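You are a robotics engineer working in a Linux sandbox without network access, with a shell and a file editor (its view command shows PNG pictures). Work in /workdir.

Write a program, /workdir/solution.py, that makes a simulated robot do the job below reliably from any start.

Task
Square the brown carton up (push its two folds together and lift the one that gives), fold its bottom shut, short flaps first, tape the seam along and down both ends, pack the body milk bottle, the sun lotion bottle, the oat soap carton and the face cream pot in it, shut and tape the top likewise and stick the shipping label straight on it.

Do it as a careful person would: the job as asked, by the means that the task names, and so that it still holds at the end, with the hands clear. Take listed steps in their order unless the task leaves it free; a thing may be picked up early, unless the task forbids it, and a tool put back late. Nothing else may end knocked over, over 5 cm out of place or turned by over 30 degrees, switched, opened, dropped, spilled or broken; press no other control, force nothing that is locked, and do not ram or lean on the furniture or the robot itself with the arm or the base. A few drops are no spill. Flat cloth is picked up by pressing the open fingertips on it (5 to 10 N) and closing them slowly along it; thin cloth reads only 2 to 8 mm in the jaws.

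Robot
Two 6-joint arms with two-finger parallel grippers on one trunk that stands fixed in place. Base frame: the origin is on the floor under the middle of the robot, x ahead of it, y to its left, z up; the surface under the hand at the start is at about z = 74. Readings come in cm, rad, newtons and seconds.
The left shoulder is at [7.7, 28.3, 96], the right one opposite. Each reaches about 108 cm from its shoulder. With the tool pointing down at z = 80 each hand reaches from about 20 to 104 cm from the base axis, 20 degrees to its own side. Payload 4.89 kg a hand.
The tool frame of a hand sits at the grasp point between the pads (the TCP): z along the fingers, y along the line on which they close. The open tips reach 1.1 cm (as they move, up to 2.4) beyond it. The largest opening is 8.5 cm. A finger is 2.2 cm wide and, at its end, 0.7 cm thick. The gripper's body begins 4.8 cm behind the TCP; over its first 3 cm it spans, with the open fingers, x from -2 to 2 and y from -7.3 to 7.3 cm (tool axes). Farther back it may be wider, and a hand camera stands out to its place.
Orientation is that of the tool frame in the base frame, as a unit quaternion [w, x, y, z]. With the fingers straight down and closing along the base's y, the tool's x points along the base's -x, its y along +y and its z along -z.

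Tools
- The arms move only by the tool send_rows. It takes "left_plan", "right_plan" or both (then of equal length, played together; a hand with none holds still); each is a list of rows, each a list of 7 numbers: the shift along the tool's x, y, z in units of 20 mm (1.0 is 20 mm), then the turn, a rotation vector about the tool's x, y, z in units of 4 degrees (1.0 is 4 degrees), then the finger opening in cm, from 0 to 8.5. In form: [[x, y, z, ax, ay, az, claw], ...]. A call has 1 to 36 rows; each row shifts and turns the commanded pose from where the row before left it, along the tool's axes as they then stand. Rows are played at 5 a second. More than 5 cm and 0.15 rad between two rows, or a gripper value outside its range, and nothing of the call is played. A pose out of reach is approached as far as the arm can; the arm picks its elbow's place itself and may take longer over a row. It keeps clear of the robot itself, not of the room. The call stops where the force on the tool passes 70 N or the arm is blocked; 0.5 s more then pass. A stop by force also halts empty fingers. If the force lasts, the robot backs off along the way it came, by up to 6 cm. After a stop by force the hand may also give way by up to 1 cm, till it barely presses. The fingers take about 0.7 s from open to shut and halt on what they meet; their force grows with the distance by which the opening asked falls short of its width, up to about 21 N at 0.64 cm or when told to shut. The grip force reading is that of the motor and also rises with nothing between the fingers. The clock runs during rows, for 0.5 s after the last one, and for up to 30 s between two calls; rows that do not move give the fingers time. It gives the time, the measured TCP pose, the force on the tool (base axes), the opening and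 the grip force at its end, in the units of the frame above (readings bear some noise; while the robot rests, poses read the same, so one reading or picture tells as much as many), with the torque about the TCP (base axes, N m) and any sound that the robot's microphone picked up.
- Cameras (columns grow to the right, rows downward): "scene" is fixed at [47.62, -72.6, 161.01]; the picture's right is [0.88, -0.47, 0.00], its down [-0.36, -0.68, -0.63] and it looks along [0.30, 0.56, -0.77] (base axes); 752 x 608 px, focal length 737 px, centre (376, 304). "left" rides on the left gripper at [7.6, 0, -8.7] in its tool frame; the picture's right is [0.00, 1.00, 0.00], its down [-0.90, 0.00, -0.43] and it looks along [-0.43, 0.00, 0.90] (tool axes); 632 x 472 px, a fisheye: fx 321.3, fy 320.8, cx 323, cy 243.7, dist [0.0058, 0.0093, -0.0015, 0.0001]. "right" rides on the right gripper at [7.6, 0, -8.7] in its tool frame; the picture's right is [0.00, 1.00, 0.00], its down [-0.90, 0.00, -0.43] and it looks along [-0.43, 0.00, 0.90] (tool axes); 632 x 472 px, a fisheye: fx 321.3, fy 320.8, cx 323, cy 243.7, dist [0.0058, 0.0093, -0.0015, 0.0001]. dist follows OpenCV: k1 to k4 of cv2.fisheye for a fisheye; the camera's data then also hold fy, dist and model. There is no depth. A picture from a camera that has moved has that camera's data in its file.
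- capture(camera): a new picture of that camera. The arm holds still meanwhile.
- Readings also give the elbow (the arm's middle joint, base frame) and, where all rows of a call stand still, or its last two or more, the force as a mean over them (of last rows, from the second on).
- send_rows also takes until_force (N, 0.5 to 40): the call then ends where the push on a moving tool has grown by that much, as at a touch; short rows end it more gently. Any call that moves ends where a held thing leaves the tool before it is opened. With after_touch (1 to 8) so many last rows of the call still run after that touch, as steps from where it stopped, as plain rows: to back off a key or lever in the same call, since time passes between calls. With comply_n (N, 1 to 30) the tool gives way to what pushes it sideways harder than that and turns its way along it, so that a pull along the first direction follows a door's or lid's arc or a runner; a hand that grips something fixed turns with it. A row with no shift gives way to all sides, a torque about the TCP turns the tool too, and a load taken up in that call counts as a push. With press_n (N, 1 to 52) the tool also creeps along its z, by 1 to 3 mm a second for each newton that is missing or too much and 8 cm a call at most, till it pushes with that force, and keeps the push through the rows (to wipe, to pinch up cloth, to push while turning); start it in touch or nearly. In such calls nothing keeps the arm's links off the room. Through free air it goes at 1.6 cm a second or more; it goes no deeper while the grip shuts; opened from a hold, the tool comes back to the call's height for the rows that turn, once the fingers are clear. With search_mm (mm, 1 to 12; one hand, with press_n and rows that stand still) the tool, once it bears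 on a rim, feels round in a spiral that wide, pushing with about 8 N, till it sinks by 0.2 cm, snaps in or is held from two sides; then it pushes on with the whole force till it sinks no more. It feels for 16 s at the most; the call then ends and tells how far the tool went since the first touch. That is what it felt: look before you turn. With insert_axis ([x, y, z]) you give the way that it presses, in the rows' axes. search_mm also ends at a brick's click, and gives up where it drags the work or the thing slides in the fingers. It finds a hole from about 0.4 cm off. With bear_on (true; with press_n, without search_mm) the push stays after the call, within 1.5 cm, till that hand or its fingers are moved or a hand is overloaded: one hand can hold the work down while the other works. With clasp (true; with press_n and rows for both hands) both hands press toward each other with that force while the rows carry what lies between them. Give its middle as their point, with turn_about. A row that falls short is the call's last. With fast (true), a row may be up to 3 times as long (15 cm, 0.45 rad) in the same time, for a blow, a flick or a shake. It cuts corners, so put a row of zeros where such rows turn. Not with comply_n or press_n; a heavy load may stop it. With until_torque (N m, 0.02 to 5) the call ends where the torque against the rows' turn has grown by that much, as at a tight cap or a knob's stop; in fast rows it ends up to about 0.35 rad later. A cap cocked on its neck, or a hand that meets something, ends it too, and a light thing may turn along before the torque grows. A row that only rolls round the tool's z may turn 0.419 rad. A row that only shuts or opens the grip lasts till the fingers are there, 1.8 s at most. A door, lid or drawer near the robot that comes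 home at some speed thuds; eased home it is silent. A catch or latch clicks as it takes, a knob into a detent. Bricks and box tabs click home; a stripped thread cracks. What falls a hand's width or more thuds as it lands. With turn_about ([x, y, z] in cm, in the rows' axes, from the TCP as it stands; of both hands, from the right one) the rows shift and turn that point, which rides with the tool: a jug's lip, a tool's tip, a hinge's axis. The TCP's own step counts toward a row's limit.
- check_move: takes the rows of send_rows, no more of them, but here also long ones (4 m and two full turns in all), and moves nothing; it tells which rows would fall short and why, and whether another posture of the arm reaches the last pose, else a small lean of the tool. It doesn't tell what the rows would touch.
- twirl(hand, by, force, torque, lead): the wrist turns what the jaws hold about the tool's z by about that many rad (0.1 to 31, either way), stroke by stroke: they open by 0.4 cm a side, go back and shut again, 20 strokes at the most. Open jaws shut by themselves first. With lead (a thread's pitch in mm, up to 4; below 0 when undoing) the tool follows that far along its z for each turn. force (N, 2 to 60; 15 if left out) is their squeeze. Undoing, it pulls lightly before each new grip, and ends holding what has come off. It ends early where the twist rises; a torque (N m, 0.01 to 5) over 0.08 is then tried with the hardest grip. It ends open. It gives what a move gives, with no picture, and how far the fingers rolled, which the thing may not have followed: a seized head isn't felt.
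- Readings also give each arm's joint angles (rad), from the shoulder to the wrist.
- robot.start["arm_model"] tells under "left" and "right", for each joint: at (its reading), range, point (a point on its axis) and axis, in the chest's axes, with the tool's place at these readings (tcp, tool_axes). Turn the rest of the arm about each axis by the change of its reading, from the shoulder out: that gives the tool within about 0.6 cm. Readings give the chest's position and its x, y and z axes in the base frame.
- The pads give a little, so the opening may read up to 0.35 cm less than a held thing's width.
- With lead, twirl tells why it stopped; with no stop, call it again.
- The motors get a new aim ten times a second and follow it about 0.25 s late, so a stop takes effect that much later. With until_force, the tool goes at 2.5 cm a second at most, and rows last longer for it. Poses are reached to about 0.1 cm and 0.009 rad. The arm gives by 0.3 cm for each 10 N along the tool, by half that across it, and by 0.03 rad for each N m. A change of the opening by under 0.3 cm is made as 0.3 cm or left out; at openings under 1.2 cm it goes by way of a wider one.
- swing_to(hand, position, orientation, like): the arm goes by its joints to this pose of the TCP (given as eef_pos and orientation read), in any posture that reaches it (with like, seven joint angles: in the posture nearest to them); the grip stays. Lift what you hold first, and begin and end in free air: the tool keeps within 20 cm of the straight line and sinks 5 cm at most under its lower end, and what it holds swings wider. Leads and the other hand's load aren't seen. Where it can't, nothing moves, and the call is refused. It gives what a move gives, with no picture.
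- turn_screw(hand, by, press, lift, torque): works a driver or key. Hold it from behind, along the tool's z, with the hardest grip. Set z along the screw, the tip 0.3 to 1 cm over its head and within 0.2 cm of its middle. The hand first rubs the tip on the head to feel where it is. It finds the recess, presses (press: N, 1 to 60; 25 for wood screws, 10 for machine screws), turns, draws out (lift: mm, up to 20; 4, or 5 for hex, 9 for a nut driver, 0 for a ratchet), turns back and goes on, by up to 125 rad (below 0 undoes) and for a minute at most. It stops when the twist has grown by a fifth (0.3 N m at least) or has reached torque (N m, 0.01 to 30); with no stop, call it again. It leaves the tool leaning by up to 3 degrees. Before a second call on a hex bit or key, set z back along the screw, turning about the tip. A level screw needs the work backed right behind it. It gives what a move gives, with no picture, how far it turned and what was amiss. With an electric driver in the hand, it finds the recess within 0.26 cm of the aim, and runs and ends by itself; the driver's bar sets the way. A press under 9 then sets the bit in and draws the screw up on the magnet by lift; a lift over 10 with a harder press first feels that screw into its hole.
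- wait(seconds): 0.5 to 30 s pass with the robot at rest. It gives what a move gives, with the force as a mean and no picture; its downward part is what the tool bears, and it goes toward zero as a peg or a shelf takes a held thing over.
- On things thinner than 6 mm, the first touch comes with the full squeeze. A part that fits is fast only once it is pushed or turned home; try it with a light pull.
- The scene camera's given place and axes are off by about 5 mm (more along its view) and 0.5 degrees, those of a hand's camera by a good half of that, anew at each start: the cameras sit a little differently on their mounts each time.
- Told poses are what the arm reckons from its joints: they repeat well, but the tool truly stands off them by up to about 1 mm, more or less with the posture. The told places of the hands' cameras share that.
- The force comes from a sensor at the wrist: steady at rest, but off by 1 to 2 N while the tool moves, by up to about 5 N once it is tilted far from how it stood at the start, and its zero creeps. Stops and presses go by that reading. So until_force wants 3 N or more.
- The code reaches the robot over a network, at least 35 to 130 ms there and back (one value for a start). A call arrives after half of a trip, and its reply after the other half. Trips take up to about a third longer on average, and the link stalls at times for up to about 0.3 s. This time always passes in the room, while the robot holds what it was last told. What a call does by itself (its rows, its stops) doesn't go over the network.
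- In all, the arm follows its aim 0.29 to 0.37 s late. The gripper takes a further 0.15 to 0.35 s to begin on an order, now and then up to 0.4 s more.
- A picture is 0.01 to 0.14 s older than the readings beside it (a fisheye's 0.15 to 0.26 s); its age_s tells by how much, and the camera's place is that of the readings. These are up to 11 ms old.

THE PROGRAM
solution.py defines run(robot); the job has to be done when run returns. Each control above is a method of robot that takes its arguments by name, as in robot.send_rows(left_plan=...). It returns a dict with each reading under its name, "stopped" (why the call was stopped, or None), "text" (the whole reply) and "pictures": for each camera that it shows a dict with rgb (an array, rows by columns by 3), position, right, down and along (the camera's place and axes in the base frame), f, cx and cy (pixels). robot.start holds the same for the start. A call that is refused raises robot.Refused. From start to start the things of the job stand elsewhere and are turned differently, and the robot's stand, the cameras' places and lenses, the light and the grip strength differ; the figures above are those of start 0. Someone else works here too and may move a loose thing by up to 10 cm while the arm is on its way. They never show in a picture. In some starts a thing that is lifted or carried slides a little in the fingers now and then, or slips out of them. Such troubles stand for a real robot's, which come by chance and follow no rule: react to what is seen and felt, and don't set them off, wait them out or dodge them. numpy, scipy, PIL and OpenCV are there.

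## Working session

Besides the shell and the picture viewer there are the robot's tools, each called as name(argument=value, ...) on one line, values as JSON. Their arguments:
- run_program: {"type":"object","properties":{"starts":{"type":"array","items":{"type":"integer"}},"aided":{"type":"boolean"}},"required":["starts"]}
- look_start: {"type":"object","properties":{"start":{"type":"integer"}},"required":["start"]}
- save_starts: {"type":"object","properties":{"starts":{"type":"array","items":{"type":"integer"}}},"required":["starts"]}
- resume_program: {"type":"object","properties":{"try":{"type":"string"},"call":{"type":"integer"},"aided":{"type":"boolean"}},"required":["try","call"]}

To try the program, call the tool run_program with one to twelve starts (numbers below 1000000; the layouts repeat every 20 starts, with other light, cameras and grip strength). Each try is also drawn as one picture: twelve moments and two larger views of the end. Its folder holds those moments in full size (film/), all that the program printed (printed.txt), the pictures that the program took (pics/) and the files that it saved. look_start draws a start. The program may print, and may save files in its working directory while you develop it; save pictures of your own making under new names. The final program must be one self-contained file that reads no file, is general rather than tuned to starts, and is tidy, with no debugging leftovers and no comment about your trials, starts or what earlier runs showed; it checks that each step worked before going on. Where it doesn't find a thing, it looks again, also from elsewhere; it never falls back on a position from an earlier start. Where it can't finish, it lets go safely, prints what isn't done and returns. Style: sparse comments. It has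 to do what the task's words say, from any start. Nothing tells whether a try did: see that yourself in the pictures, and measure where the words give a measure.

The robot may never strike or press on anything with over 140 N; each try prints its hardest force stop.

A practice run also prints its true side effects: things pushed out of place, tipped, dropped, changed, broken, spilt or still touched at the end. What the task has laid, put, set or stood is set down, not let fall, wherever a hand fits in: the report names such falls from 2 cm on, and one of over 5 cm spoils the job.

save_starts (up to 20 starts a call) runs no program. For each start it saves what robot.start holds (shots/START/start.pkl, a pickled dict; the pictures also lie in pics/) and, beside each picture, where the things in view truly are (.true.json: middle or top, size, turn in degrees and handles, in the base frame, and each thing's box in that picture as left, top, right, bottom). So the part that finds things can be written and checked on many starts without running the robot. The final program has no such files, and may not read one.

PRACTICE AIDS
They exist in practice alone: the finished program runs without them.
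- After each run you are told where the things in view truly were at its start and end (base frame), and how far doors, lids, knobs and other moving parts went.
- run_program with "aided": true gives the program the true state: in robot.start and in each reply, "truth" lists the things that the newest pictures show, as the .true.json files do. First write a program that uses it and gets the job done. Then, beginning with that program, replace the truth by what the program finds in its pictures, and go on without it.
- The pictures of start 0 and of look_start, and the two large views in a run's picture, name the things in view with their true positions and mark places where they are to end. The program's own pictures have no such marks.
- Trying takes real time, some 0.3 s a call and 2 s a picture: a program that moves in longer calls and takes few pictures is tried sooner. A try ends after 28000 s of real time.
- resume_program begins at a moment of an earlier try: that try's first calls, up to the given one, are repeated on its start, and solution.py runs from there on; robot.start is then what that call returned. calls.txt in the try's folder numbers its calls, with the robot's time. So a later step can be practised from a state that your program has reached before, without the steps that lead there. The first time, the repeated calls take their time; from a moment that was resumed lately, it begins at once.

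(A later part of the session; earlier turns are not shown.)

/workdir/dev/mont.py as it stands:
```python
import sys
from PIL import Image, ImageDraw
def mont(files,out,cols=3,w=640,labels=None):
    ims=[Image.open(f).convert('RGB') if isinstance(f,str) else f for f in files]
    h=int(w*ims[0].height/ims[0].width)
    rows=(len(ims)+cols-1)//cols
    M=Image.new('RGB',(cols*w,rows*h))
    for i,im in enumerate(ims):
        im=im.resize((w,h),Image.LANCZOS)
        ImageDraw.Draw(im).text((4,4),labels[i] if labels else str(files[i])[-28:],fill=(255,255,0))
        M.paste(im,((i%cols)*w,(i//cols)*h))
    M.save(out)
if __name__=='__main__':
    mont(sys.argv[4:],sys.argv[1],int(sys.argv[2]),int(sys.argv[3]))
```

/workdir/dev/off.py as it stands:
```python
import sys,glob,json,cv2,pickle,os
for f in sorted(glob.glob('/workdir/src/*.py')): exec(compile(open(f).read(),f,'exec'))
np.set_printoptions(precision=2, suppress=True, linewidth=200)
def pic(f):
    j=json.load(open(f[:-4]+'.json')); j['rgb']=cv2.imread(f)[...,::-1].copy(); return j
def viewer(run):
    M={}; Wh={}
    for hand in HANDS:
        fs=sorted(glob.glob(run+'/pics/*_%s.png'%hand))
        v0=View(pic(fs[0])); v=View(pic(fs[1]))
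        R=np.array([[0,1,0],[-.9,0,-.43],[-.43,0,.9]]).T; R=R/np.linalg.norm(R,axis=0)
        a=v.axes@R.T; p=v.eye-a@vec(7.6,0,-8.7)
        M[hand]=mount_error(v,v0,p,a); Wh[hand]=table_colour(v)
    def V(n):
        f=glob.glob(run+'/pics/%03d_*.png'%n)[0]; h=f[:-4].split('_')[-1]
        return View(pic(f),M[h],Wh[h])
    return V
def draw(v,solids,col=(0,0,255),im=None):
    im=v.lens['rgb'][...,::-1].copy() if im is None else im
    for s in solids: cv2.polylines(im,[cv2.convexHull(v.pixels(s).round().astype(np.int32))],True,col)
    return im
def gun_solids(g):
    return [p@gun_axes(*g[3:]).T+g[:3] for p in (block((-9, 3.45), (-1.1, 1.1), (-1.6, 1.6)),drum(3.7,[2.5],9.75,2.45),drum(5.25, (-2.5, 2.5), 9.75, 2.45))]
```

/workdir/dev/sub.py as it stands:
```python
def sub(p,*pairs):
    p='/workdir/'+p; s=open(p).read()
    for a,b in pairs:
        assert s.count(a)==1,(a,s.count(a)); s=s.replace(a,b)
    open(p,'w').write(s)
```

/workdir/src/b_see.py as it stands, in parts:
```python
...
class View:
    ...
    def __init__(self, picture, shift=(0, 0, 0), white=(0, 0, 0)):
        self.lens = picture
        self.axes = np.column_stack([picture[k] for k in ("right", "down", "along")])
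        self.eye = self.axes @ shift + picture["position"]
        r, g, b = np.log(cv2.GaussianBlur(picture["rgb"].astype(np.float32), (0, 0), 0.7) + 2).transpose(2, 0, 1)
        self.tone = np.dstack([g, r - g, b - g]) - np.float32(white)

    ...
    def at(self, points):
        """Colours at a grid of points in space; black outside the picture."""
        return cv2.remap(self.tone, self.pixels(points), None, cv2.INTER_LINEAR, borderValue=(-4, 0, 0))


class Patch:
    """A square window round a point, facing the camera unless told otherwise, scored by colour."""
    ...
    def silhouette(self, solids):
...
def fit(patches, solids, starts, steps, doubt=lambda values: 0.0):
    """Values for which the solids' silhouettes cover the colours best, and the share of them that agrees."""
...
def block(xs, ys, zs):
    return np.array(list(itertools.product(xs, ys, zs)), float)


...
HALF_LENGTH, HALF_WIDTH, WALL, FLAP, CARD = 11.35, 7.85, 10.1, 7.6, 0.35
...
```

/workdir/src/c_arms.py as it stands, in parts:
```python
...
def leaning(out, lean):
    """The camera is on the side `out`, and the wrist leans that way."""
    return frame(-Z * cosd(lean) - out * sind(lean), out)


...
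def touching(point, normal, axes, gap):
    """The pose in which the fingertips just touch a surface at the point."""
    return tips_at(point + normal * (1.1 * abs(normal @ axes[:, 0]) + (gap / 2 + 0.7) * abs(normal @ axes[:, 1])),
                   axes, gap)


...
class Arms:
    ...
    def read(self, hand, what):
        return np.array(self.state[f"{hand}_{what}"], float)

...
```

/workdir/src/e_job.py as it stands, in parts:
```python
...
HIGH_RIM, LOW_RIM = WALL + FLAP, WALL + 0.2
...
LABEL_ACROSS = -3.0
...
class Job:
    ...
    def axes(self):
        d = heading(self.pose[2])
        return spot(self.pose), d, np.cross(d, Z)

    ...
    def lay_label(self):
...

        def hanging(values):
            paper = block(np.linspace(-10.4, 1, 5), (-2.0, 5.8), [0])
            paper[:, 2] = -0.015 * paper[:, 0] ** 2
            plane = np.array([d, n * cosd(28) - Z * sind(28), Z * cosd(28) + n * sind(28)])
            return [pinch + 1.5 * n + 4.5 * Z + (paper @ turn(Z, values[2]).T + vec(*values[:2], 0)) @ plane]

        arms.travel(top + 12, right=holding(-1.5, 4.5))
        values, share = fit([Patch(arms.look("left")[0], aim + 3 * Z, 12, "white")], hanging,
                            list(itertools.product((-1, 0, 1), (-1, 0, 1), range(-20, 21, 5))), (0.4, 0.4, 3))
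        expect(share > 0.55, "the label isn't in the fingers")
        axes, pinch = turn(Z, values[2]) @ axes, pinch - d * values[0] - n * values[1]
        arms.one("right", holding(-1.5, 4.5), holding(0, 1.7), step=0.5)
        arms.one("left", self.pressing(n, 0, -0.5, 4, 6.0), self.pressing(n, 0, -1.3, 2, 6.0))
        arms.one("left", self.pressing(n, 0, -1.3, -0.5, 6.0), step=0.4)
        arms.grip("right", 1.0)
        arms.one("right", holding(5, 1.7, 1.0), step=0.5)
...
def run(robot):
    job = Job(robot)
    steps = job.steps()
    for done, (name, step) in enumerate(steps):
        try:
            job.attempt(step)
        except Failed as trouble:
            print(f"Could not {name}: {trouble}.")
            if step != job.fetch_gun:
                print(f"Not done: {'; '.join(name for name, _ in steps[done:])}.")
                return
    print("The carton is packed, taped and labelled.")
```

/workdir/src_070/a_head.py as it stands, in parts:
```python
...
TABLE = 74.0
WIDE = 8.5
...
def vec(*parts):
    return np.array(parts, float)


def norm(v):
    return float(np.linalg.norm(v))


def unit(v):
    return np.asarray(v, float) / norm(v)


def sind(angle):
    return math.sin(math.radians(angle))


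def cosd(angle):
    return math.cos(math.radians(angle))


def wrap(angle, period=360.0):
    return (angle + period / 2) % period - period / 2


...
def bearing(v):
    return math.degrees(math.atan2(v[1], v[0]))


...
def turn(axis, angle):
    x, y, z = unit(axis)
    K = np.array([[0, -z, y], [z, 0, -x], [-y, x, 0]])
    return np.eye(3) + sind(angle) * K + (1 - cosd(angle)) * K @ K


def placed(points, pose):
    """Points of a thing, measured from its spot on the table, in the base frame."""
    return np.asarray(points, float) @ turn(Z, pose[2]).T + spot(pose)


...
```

View /workdir/view/ends.png

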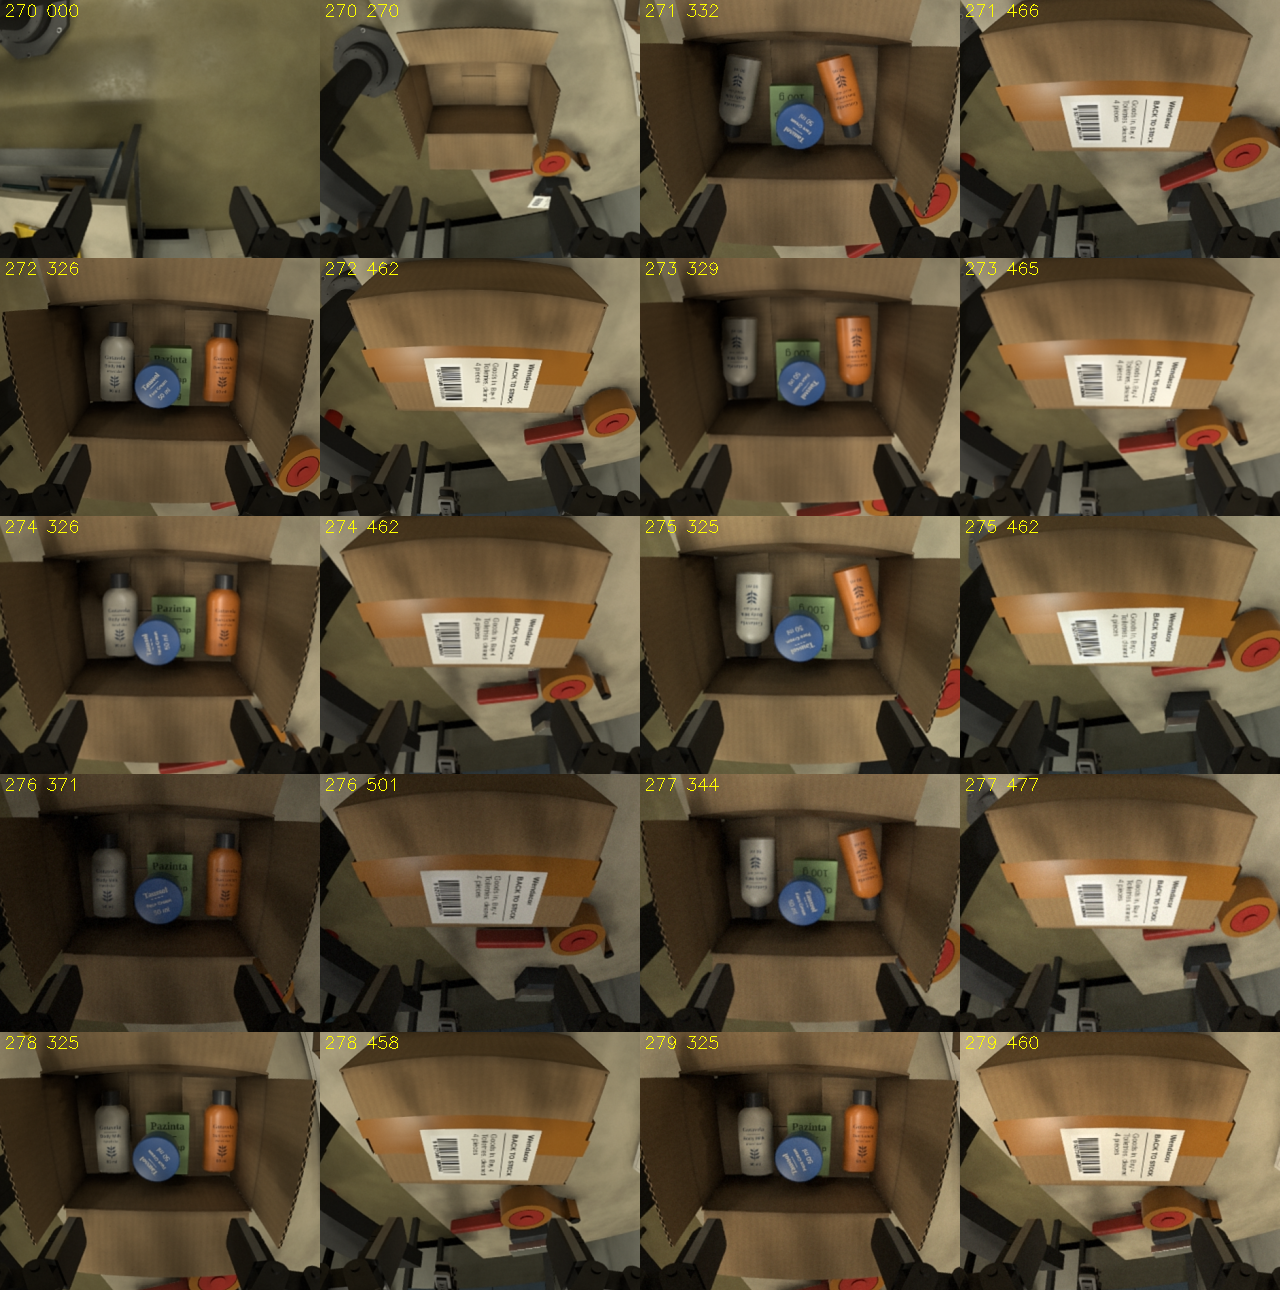

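View /workdir/view/legs.png

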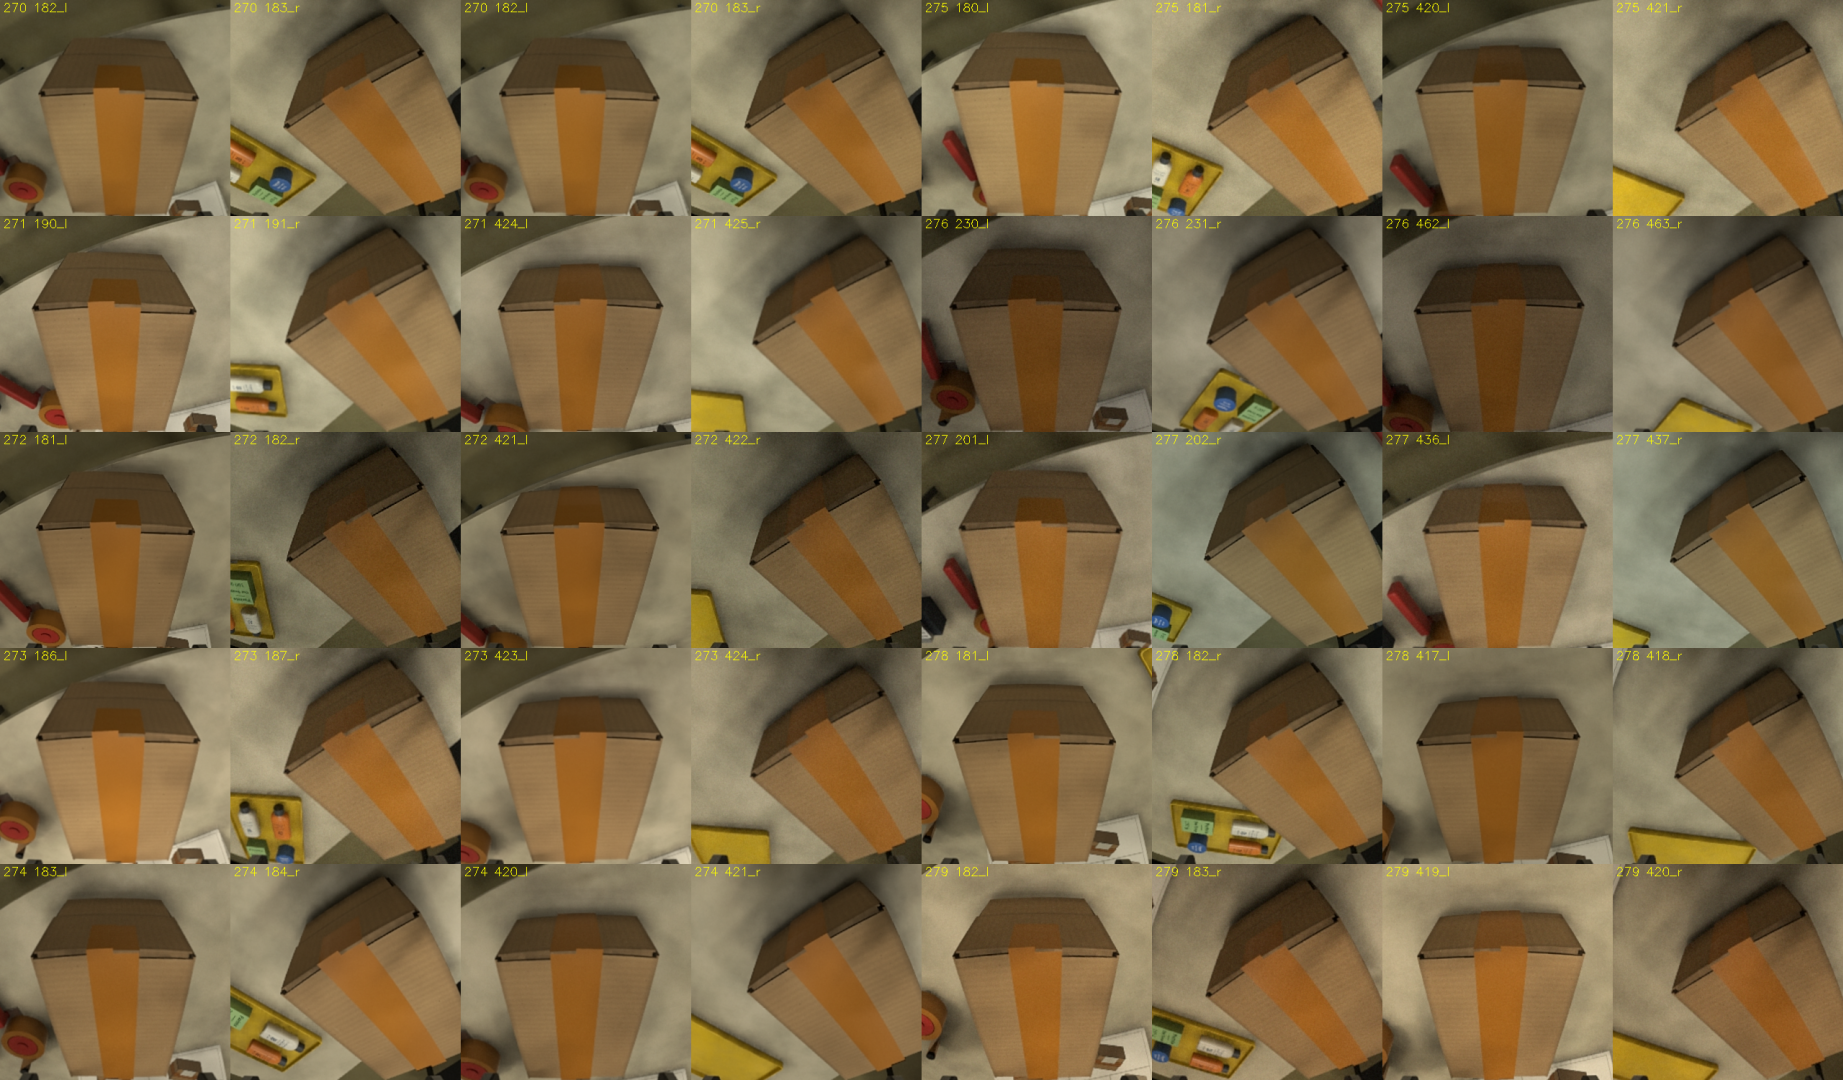

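```bash
cd /workdir && for s in 275 274; do ls runs/070_start$s/pics/*.png | tail -6 | xargs -n1 basename | tr '\n' ' '; echo; done; python3 dev/mont.py view/m.png 3 632 $(for s in 275 274; do ls runs/070_start$s/pics/*_left.png | tail -3 | head -2;  ls runs/070_start$s/pics/*_right.png | tail -2 | head -1; done); tail -45 runs/070_start275/calls.txt | tr '\n' ';'
```

```text
425_right.png 429_right.png 437_left.png 462_left.png 465_left.png 466_right.png 
426_right.png 430_right.png 437_left.png 462_left.png 465_left.png 466_right.png 
370 792.1 s capture;371 792.2 s capture;372 796.2 s send_rows;373 797.2 s wait;374 797.3 s capture;375 797.4 s capture;376 799.8 s send_rows;377 803.3 s send_rows;378 804.4 s wait;379 804.5 s capture;380 808.1 s send_rows;381 810.8 s send_rows;382 812.6 s send_rows;383 817.3 s send_rows;384 821.1 s send_rows;385 822.1 s wait;386 822.2 s capture;387 824.8 s send_rows;388 826.8 s send_rows;389 829.8 s send_rows;390 832.0 s send_rows;391 834.8 s send_rows;392 836.4 s send_rows;393 838.5 s send_rows;394 841.1 s send_rows;395 842.2 s send_rows;396 843.7 s send_rows;397 845.5 s send_rows;398 847.6 s send_rows;399 850.3 s send_rows;400 851.5 s send_rows;401 853.0 s send_rows;402 854.8 s send_rows;403 856.9 s send_rows;404 859.4 s send_rows;405 860.6 s send_rows;406 861.9 s send_rows;407 863.7 s send_rows;408 866.1 s send_rows;409 867.2 s wait;410 867.2 s capture;411 872.6 s send_rows;412 873.7 s wait;413 873.8 s capture;414 873.9 s capture;
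```

View /workdir/view/m.png

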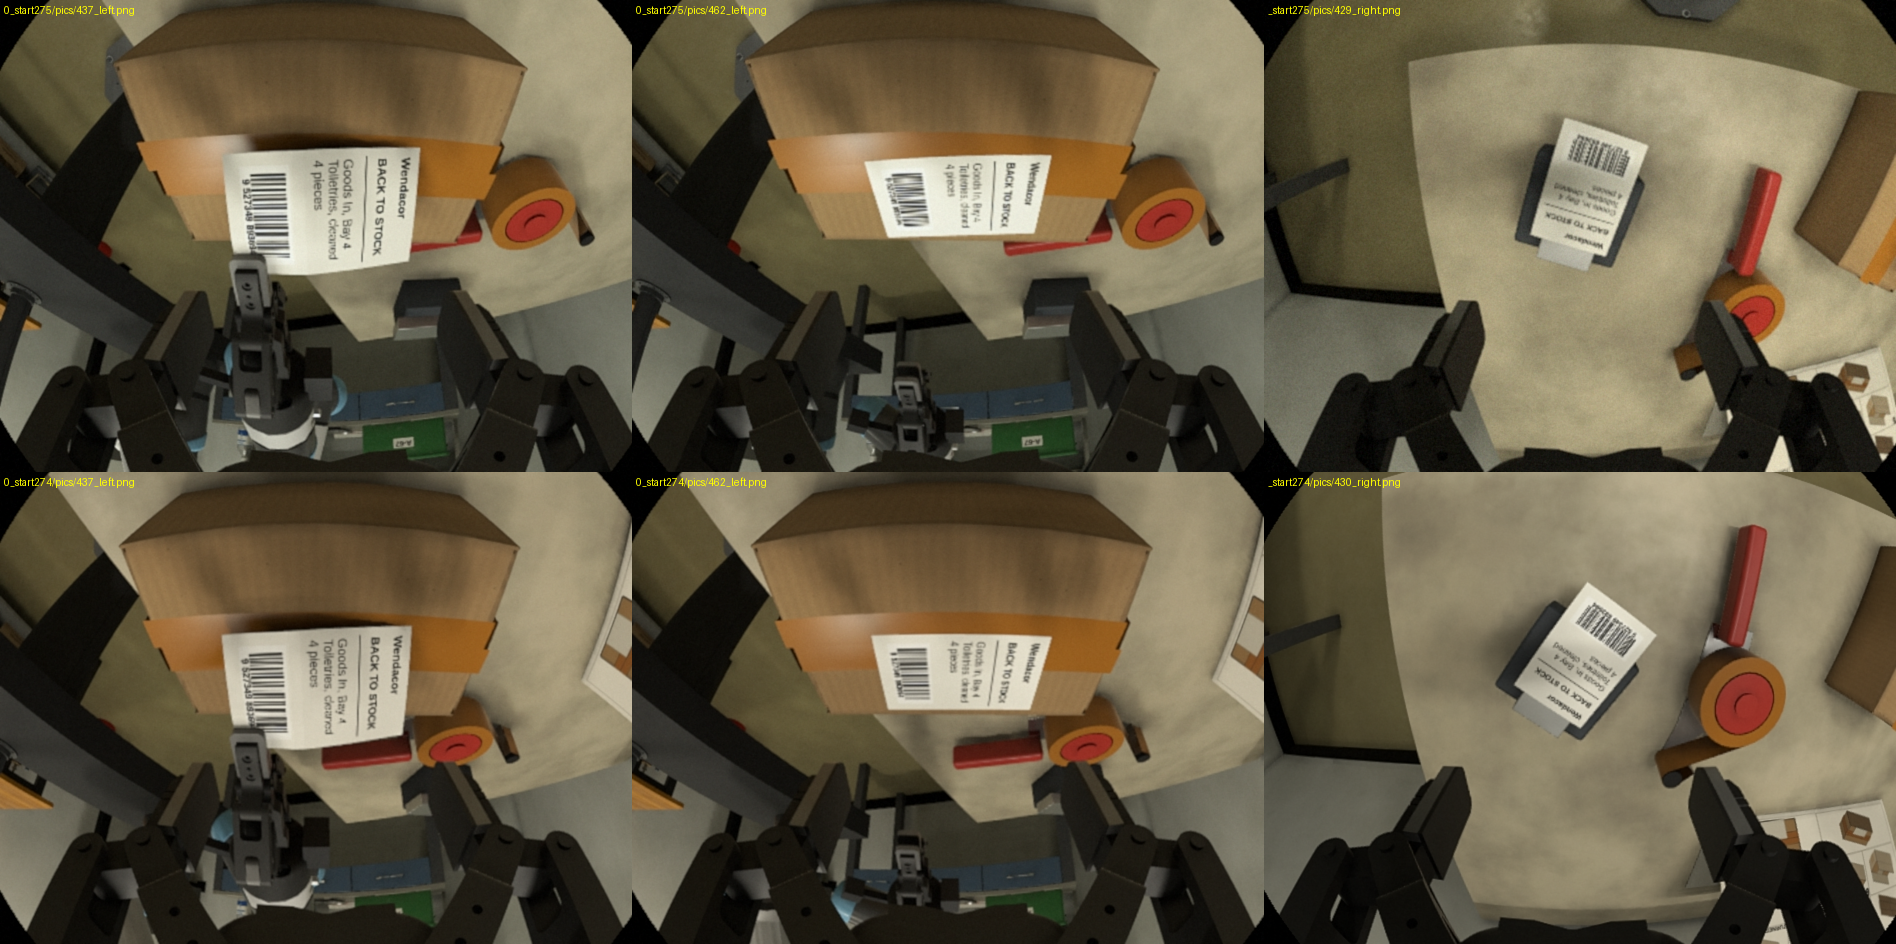

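```bash
cd /workdir && cat > /tmp/t.py <<'E'
exec(open('dev/off.py').read())
from multiprocessing import Pool
def one(r):
    if 'packed, taped' not in open(r+'/printed.txt').read(): return None
    V=viewer(r)
    fs=sorted(glob.glob(r+'/pics/*_left.png')); ns=[int(os.path.basename(f)[:3]) for f in fs]
    v,w=V(ns[-3]),V(ns[-2])
    # carton pose from the left hand's pose
    R=np.array([[0,1,0],[-.9,0,-.43],[-.43,0,.9]]).T; R=R/np.linalg.norm(R,axis=0)
    a=v.axes@R.T; p=v.lens['position']-a@vec(7.6,0,-8.7)
    n=unit(a[:,0]*(1,1,0)); d=np.cross(Z,n); top=LOW_RIM+CARD/2
    p0=touching(2*n+(top+10)*Z,Z,leaning(n,28),WIDE)[0]; c=p-p0; c[2]=TABLE
    aim=c+LABEL_ACROSS*n+top*Z; pinch=aim+4.7*d+(3.8-5.8*cosd(20))*n
    def hanging(values):
        paper = block(np.linspace(-10.4, 1, 5), (-2.0, 5.8), [0])
        paper[:, 2] = -0.015 * paper[:, 0] ** 2
        plane = np.array([d, n * cosd(28) - Z * sind(28), Z * cosd(28) + n * sind(28)])
        return [pinch + 1.5 * n + 4.5 * Z + (paper @ turn(Z, values[2]).T + vec(*values[:2], 0)) @ plane]
    P=Patch(v, aim + 3 * Z, 12, "white")
    values, share = fit([P], hanging,list(itertools.product((-1, 0, 1), (-1, 0, 1), range(-20, 21, 5))), (0.4, 0.4, 3))
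    stuck,s2=fit([Patch(w,aim,12,'white')],lambda pose: [placed(block((-5.7, 5.7), (-3.8, 3.8), [top]), pose)],[(aim[0],aim[1],bearing(d))],(.5,.5,3))
    im=cv2.cvtColor(((P.score+1)*127).astype(np.uint8),cv2.COLOR_GRAY2BGR)
    cs,_=cv2.findContours(P.silhouette(hanging(values)),cv2.RETR_LIST,cv2.CHAIN_APPROX_NONE); cv2.drawContours(im,cs,-1,(0,0,255))
    cv2.putText(im,'%s %.1f>%.1f'%(r[-3:],values[2],wrap(stuck[2]-bearing(d))),(2,14),0,.5,(0,255,255))
    return r,values,share,wrap(stuck[2]-bearing(d)),im
R=[x for x in Pool(8).map(one,[r for r in sorted(glob.glob('runs/*')) if int(r[5:8]) in (64,65,70)]) if x]
A=np.array([[x[1][2],x[3]] for x in R]); print(A.T, np.corrcoef(A.T)[0,1])
ims=[x[4] for x in R]; ims+=[ims[0]*0]*(-len(ims)%8)
cv2.imwrite('view/m.png',np.vstack([np.hstack(ims[i:i+8]) for i in range(0,len(ims),8)]))
E
python3 /tmp/t.py
```

```text
[[ 1.94 -1.   -0.15 -0.59 -0.83 -1.17 -1.97 -1.82 -1.09 -1.78 -3.87 -1.35 -0.62 -1.83 -2.58 -1.97  1.84 -0.74 -1.54 -2.74 -0.14 -1.97 -1.35  2.06 -1.55 -1.82 -1.13 -2.44]
 [ 1.4   0.21 -0.17  0.37 -0.33  0.33 -0.03  0.19  0.11 -0.01  0.01  0.23  0.4  -0.36  0.16 -1.17 -0.17  0.08  0.02  0.13 -1.13 -1.32 -0.11  2.77 -1.25  0.66 -0.01 -0.01]] 0.4690346446004425
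```

View /workdir/view/m.png

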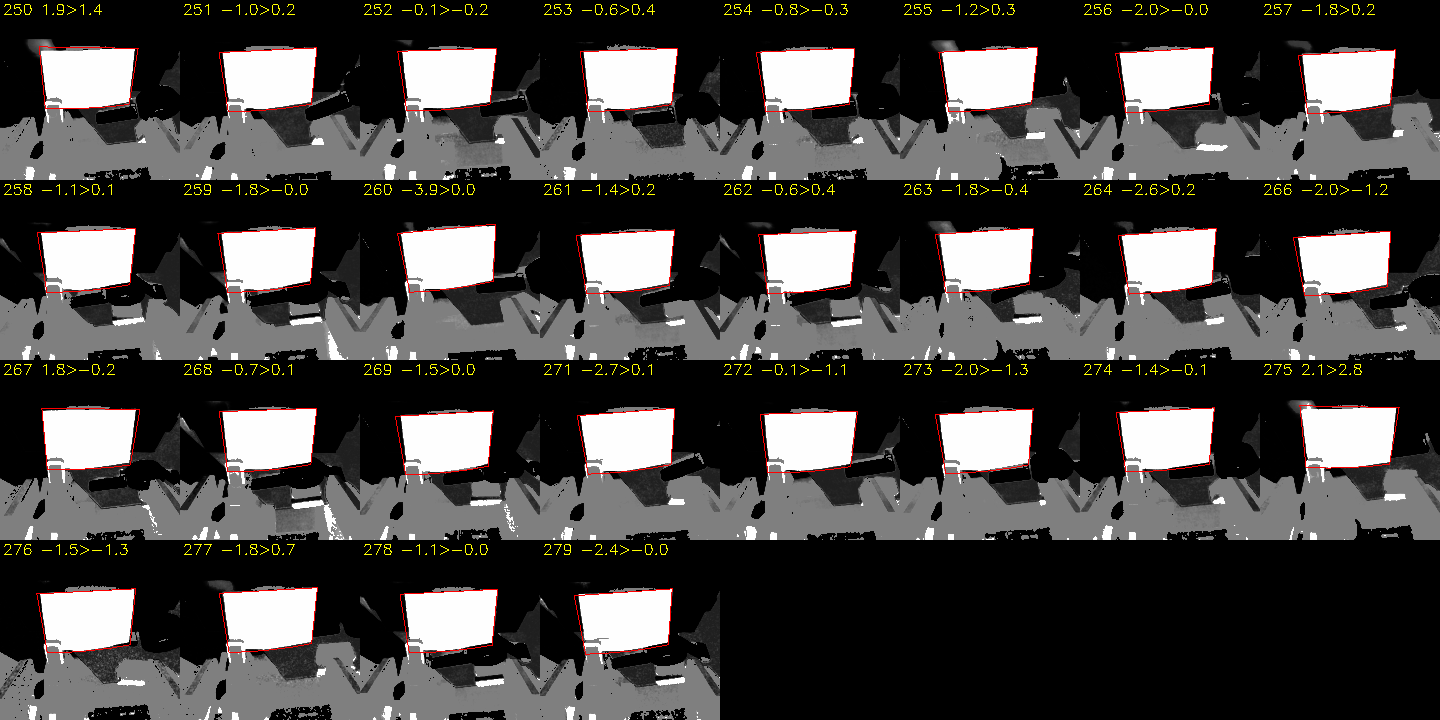

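```bash
cd /workdir && python3 - <<'E'
s=open('/tmp/t.py').read()
s=s.replace("    im=cv2.cvtColor","""    out=[]
    starts=list(itertools.product((-1, 0, 1), (-1, 0, 1), range(-20, 21, 5)))
    for lo,hi,a0,a1,sharp in VAR:
        def hang(values):
            paper = block(np.linspace(lo, hi, 5), (a0, a1), [0])
            paper[:, 2] = -0.015 * paper[:, 0] ** 2
            plane = np.array([d, n * cosd(28) - Z * sind(28), Z * cosd(28) + n * sind(28)])
            return [pinch + 1.5 * n + 4.5 * Z + (paper @ turn(Z, values[2]).T + vec(*values[:2], 0)) @ plane]
        Q=Patch(v, aim + 3 * Z, 12, "white", 300 if sharp>1 else 180)
        if sharp%2:
            light=v.at(Q.grid)[...,0]
            Q.score[(Q.score>0)&(ndimage.grey_closing(light,15)<np.percentile(light[Q.score>0.3],70)-0.3)]=-1
        out.append(np.append(*fit([Q],hang,starts,(0.4,0.4,3))))
    im=cv2.cvtColor""")
s=s.replace("return r,values,share,wrap(stuck[2]-bearing(d)),im","return r,values,share,wrap(stuck[2]-bearing(d)),im,np.array(out)")
s=s.replace("def one(r)","VAR=[(-10.4,1,-2,5.8,0),(-10.2,.8,-2,5.8,0),(-10.2,.8,-2,5.7,0),(-10.2,.8,-2,5.8,2),(-10.4,1,-2,5.8,1),(-10.2,.8,-2,5.8,1),(-10.2,.8,-2,5.8,3),(-10.3,.8,-2,5.8,3)]\ndef one(r)")
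s+="""
true=A[:,0]-A[:,1]
for k,var in enumerate(VAR):
    e=np.array([x[5][k] for x in R]); r=e[:,2]-true
    print(var,'mean %.2f std %.2f max %.2f'%(r.mean(),r.std(),abs(r-r.mean()).max()),e[:,:2].mean(0),e[:,3].min(),r[[0,23]])
"""
open('/tmp/t2.py','w').write(s)
E
python3 /tmp/t2.py | tail -8
```

```text
(-10.4, 1, -2, 5.8, 0) mean 0.04 std 0.78 max 2.74 [0.1  0.23] 0.9043102812015646 [1.4  2.77]
(-10.2, 0.8, -2, 5.8, 0) mean 0.17 std 0.83 max 2.62 [-0.    0.25] 0.9303747534516765 [0.43 2.79]
(-10.2, 0.8, -2, 5.7, 0) mean 0.20 std 0.80 max 2.06 [-0.    0.36] 0.934254091382083 [1.   1.67]
(-10.2, 0.8, -2, 5.8, 2) mean -0.03 std 0.73 max 2.28 [-0.01  0.23] 0.9359989707227814 [-1.09  0.59]
(-10.4, 1, -2, 5.8, 1) mean 0.26 std 1.27 max 3.48 [-0.06  0.22] 0.8784186923802375 [2.52 3.74]
(-10.2, 0.8, -2, 5.8, 1) mean 0.42 std 1.06 max 2.68 [-0.01  0.23] 0.9053962967368463 [-0.01  2.67]
(-10.2, 0.8, -2, 5.8, 3) mean 0.35 std 0.76 max 2.47 [-0.01  0.24] 0.9168790405022101 [0.43 1.17]
(-10.3, 0.8, -2, 5.8, 3) mean 0.32 std 0.82 max 2.14 [0.04 0.22] 0.9107280679187033 [-0.55  1.74]
```

```bash
cd /workdir && cat > /tmp/e.py <<'E'
exec(open('dev/sub.py').read())
sub('src/e_job.py',('np.linspace(-10.4, 1, 5)','np.linspace(-10.2, 0.8, 5)'),('aim + 3 * Z, 12, "white")]','aim + 3 * Z, 12, "white", 300)]'))
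E
python3 /tmp/e.py; awk 'length>120' src/*.py; dev/build.sh final; cp solution.py dev/final_071.py; rm -rf src_071; cp -r src src_071; diff dev/final_070.py solution.py | grep -c '^>'
```

```text
32
```

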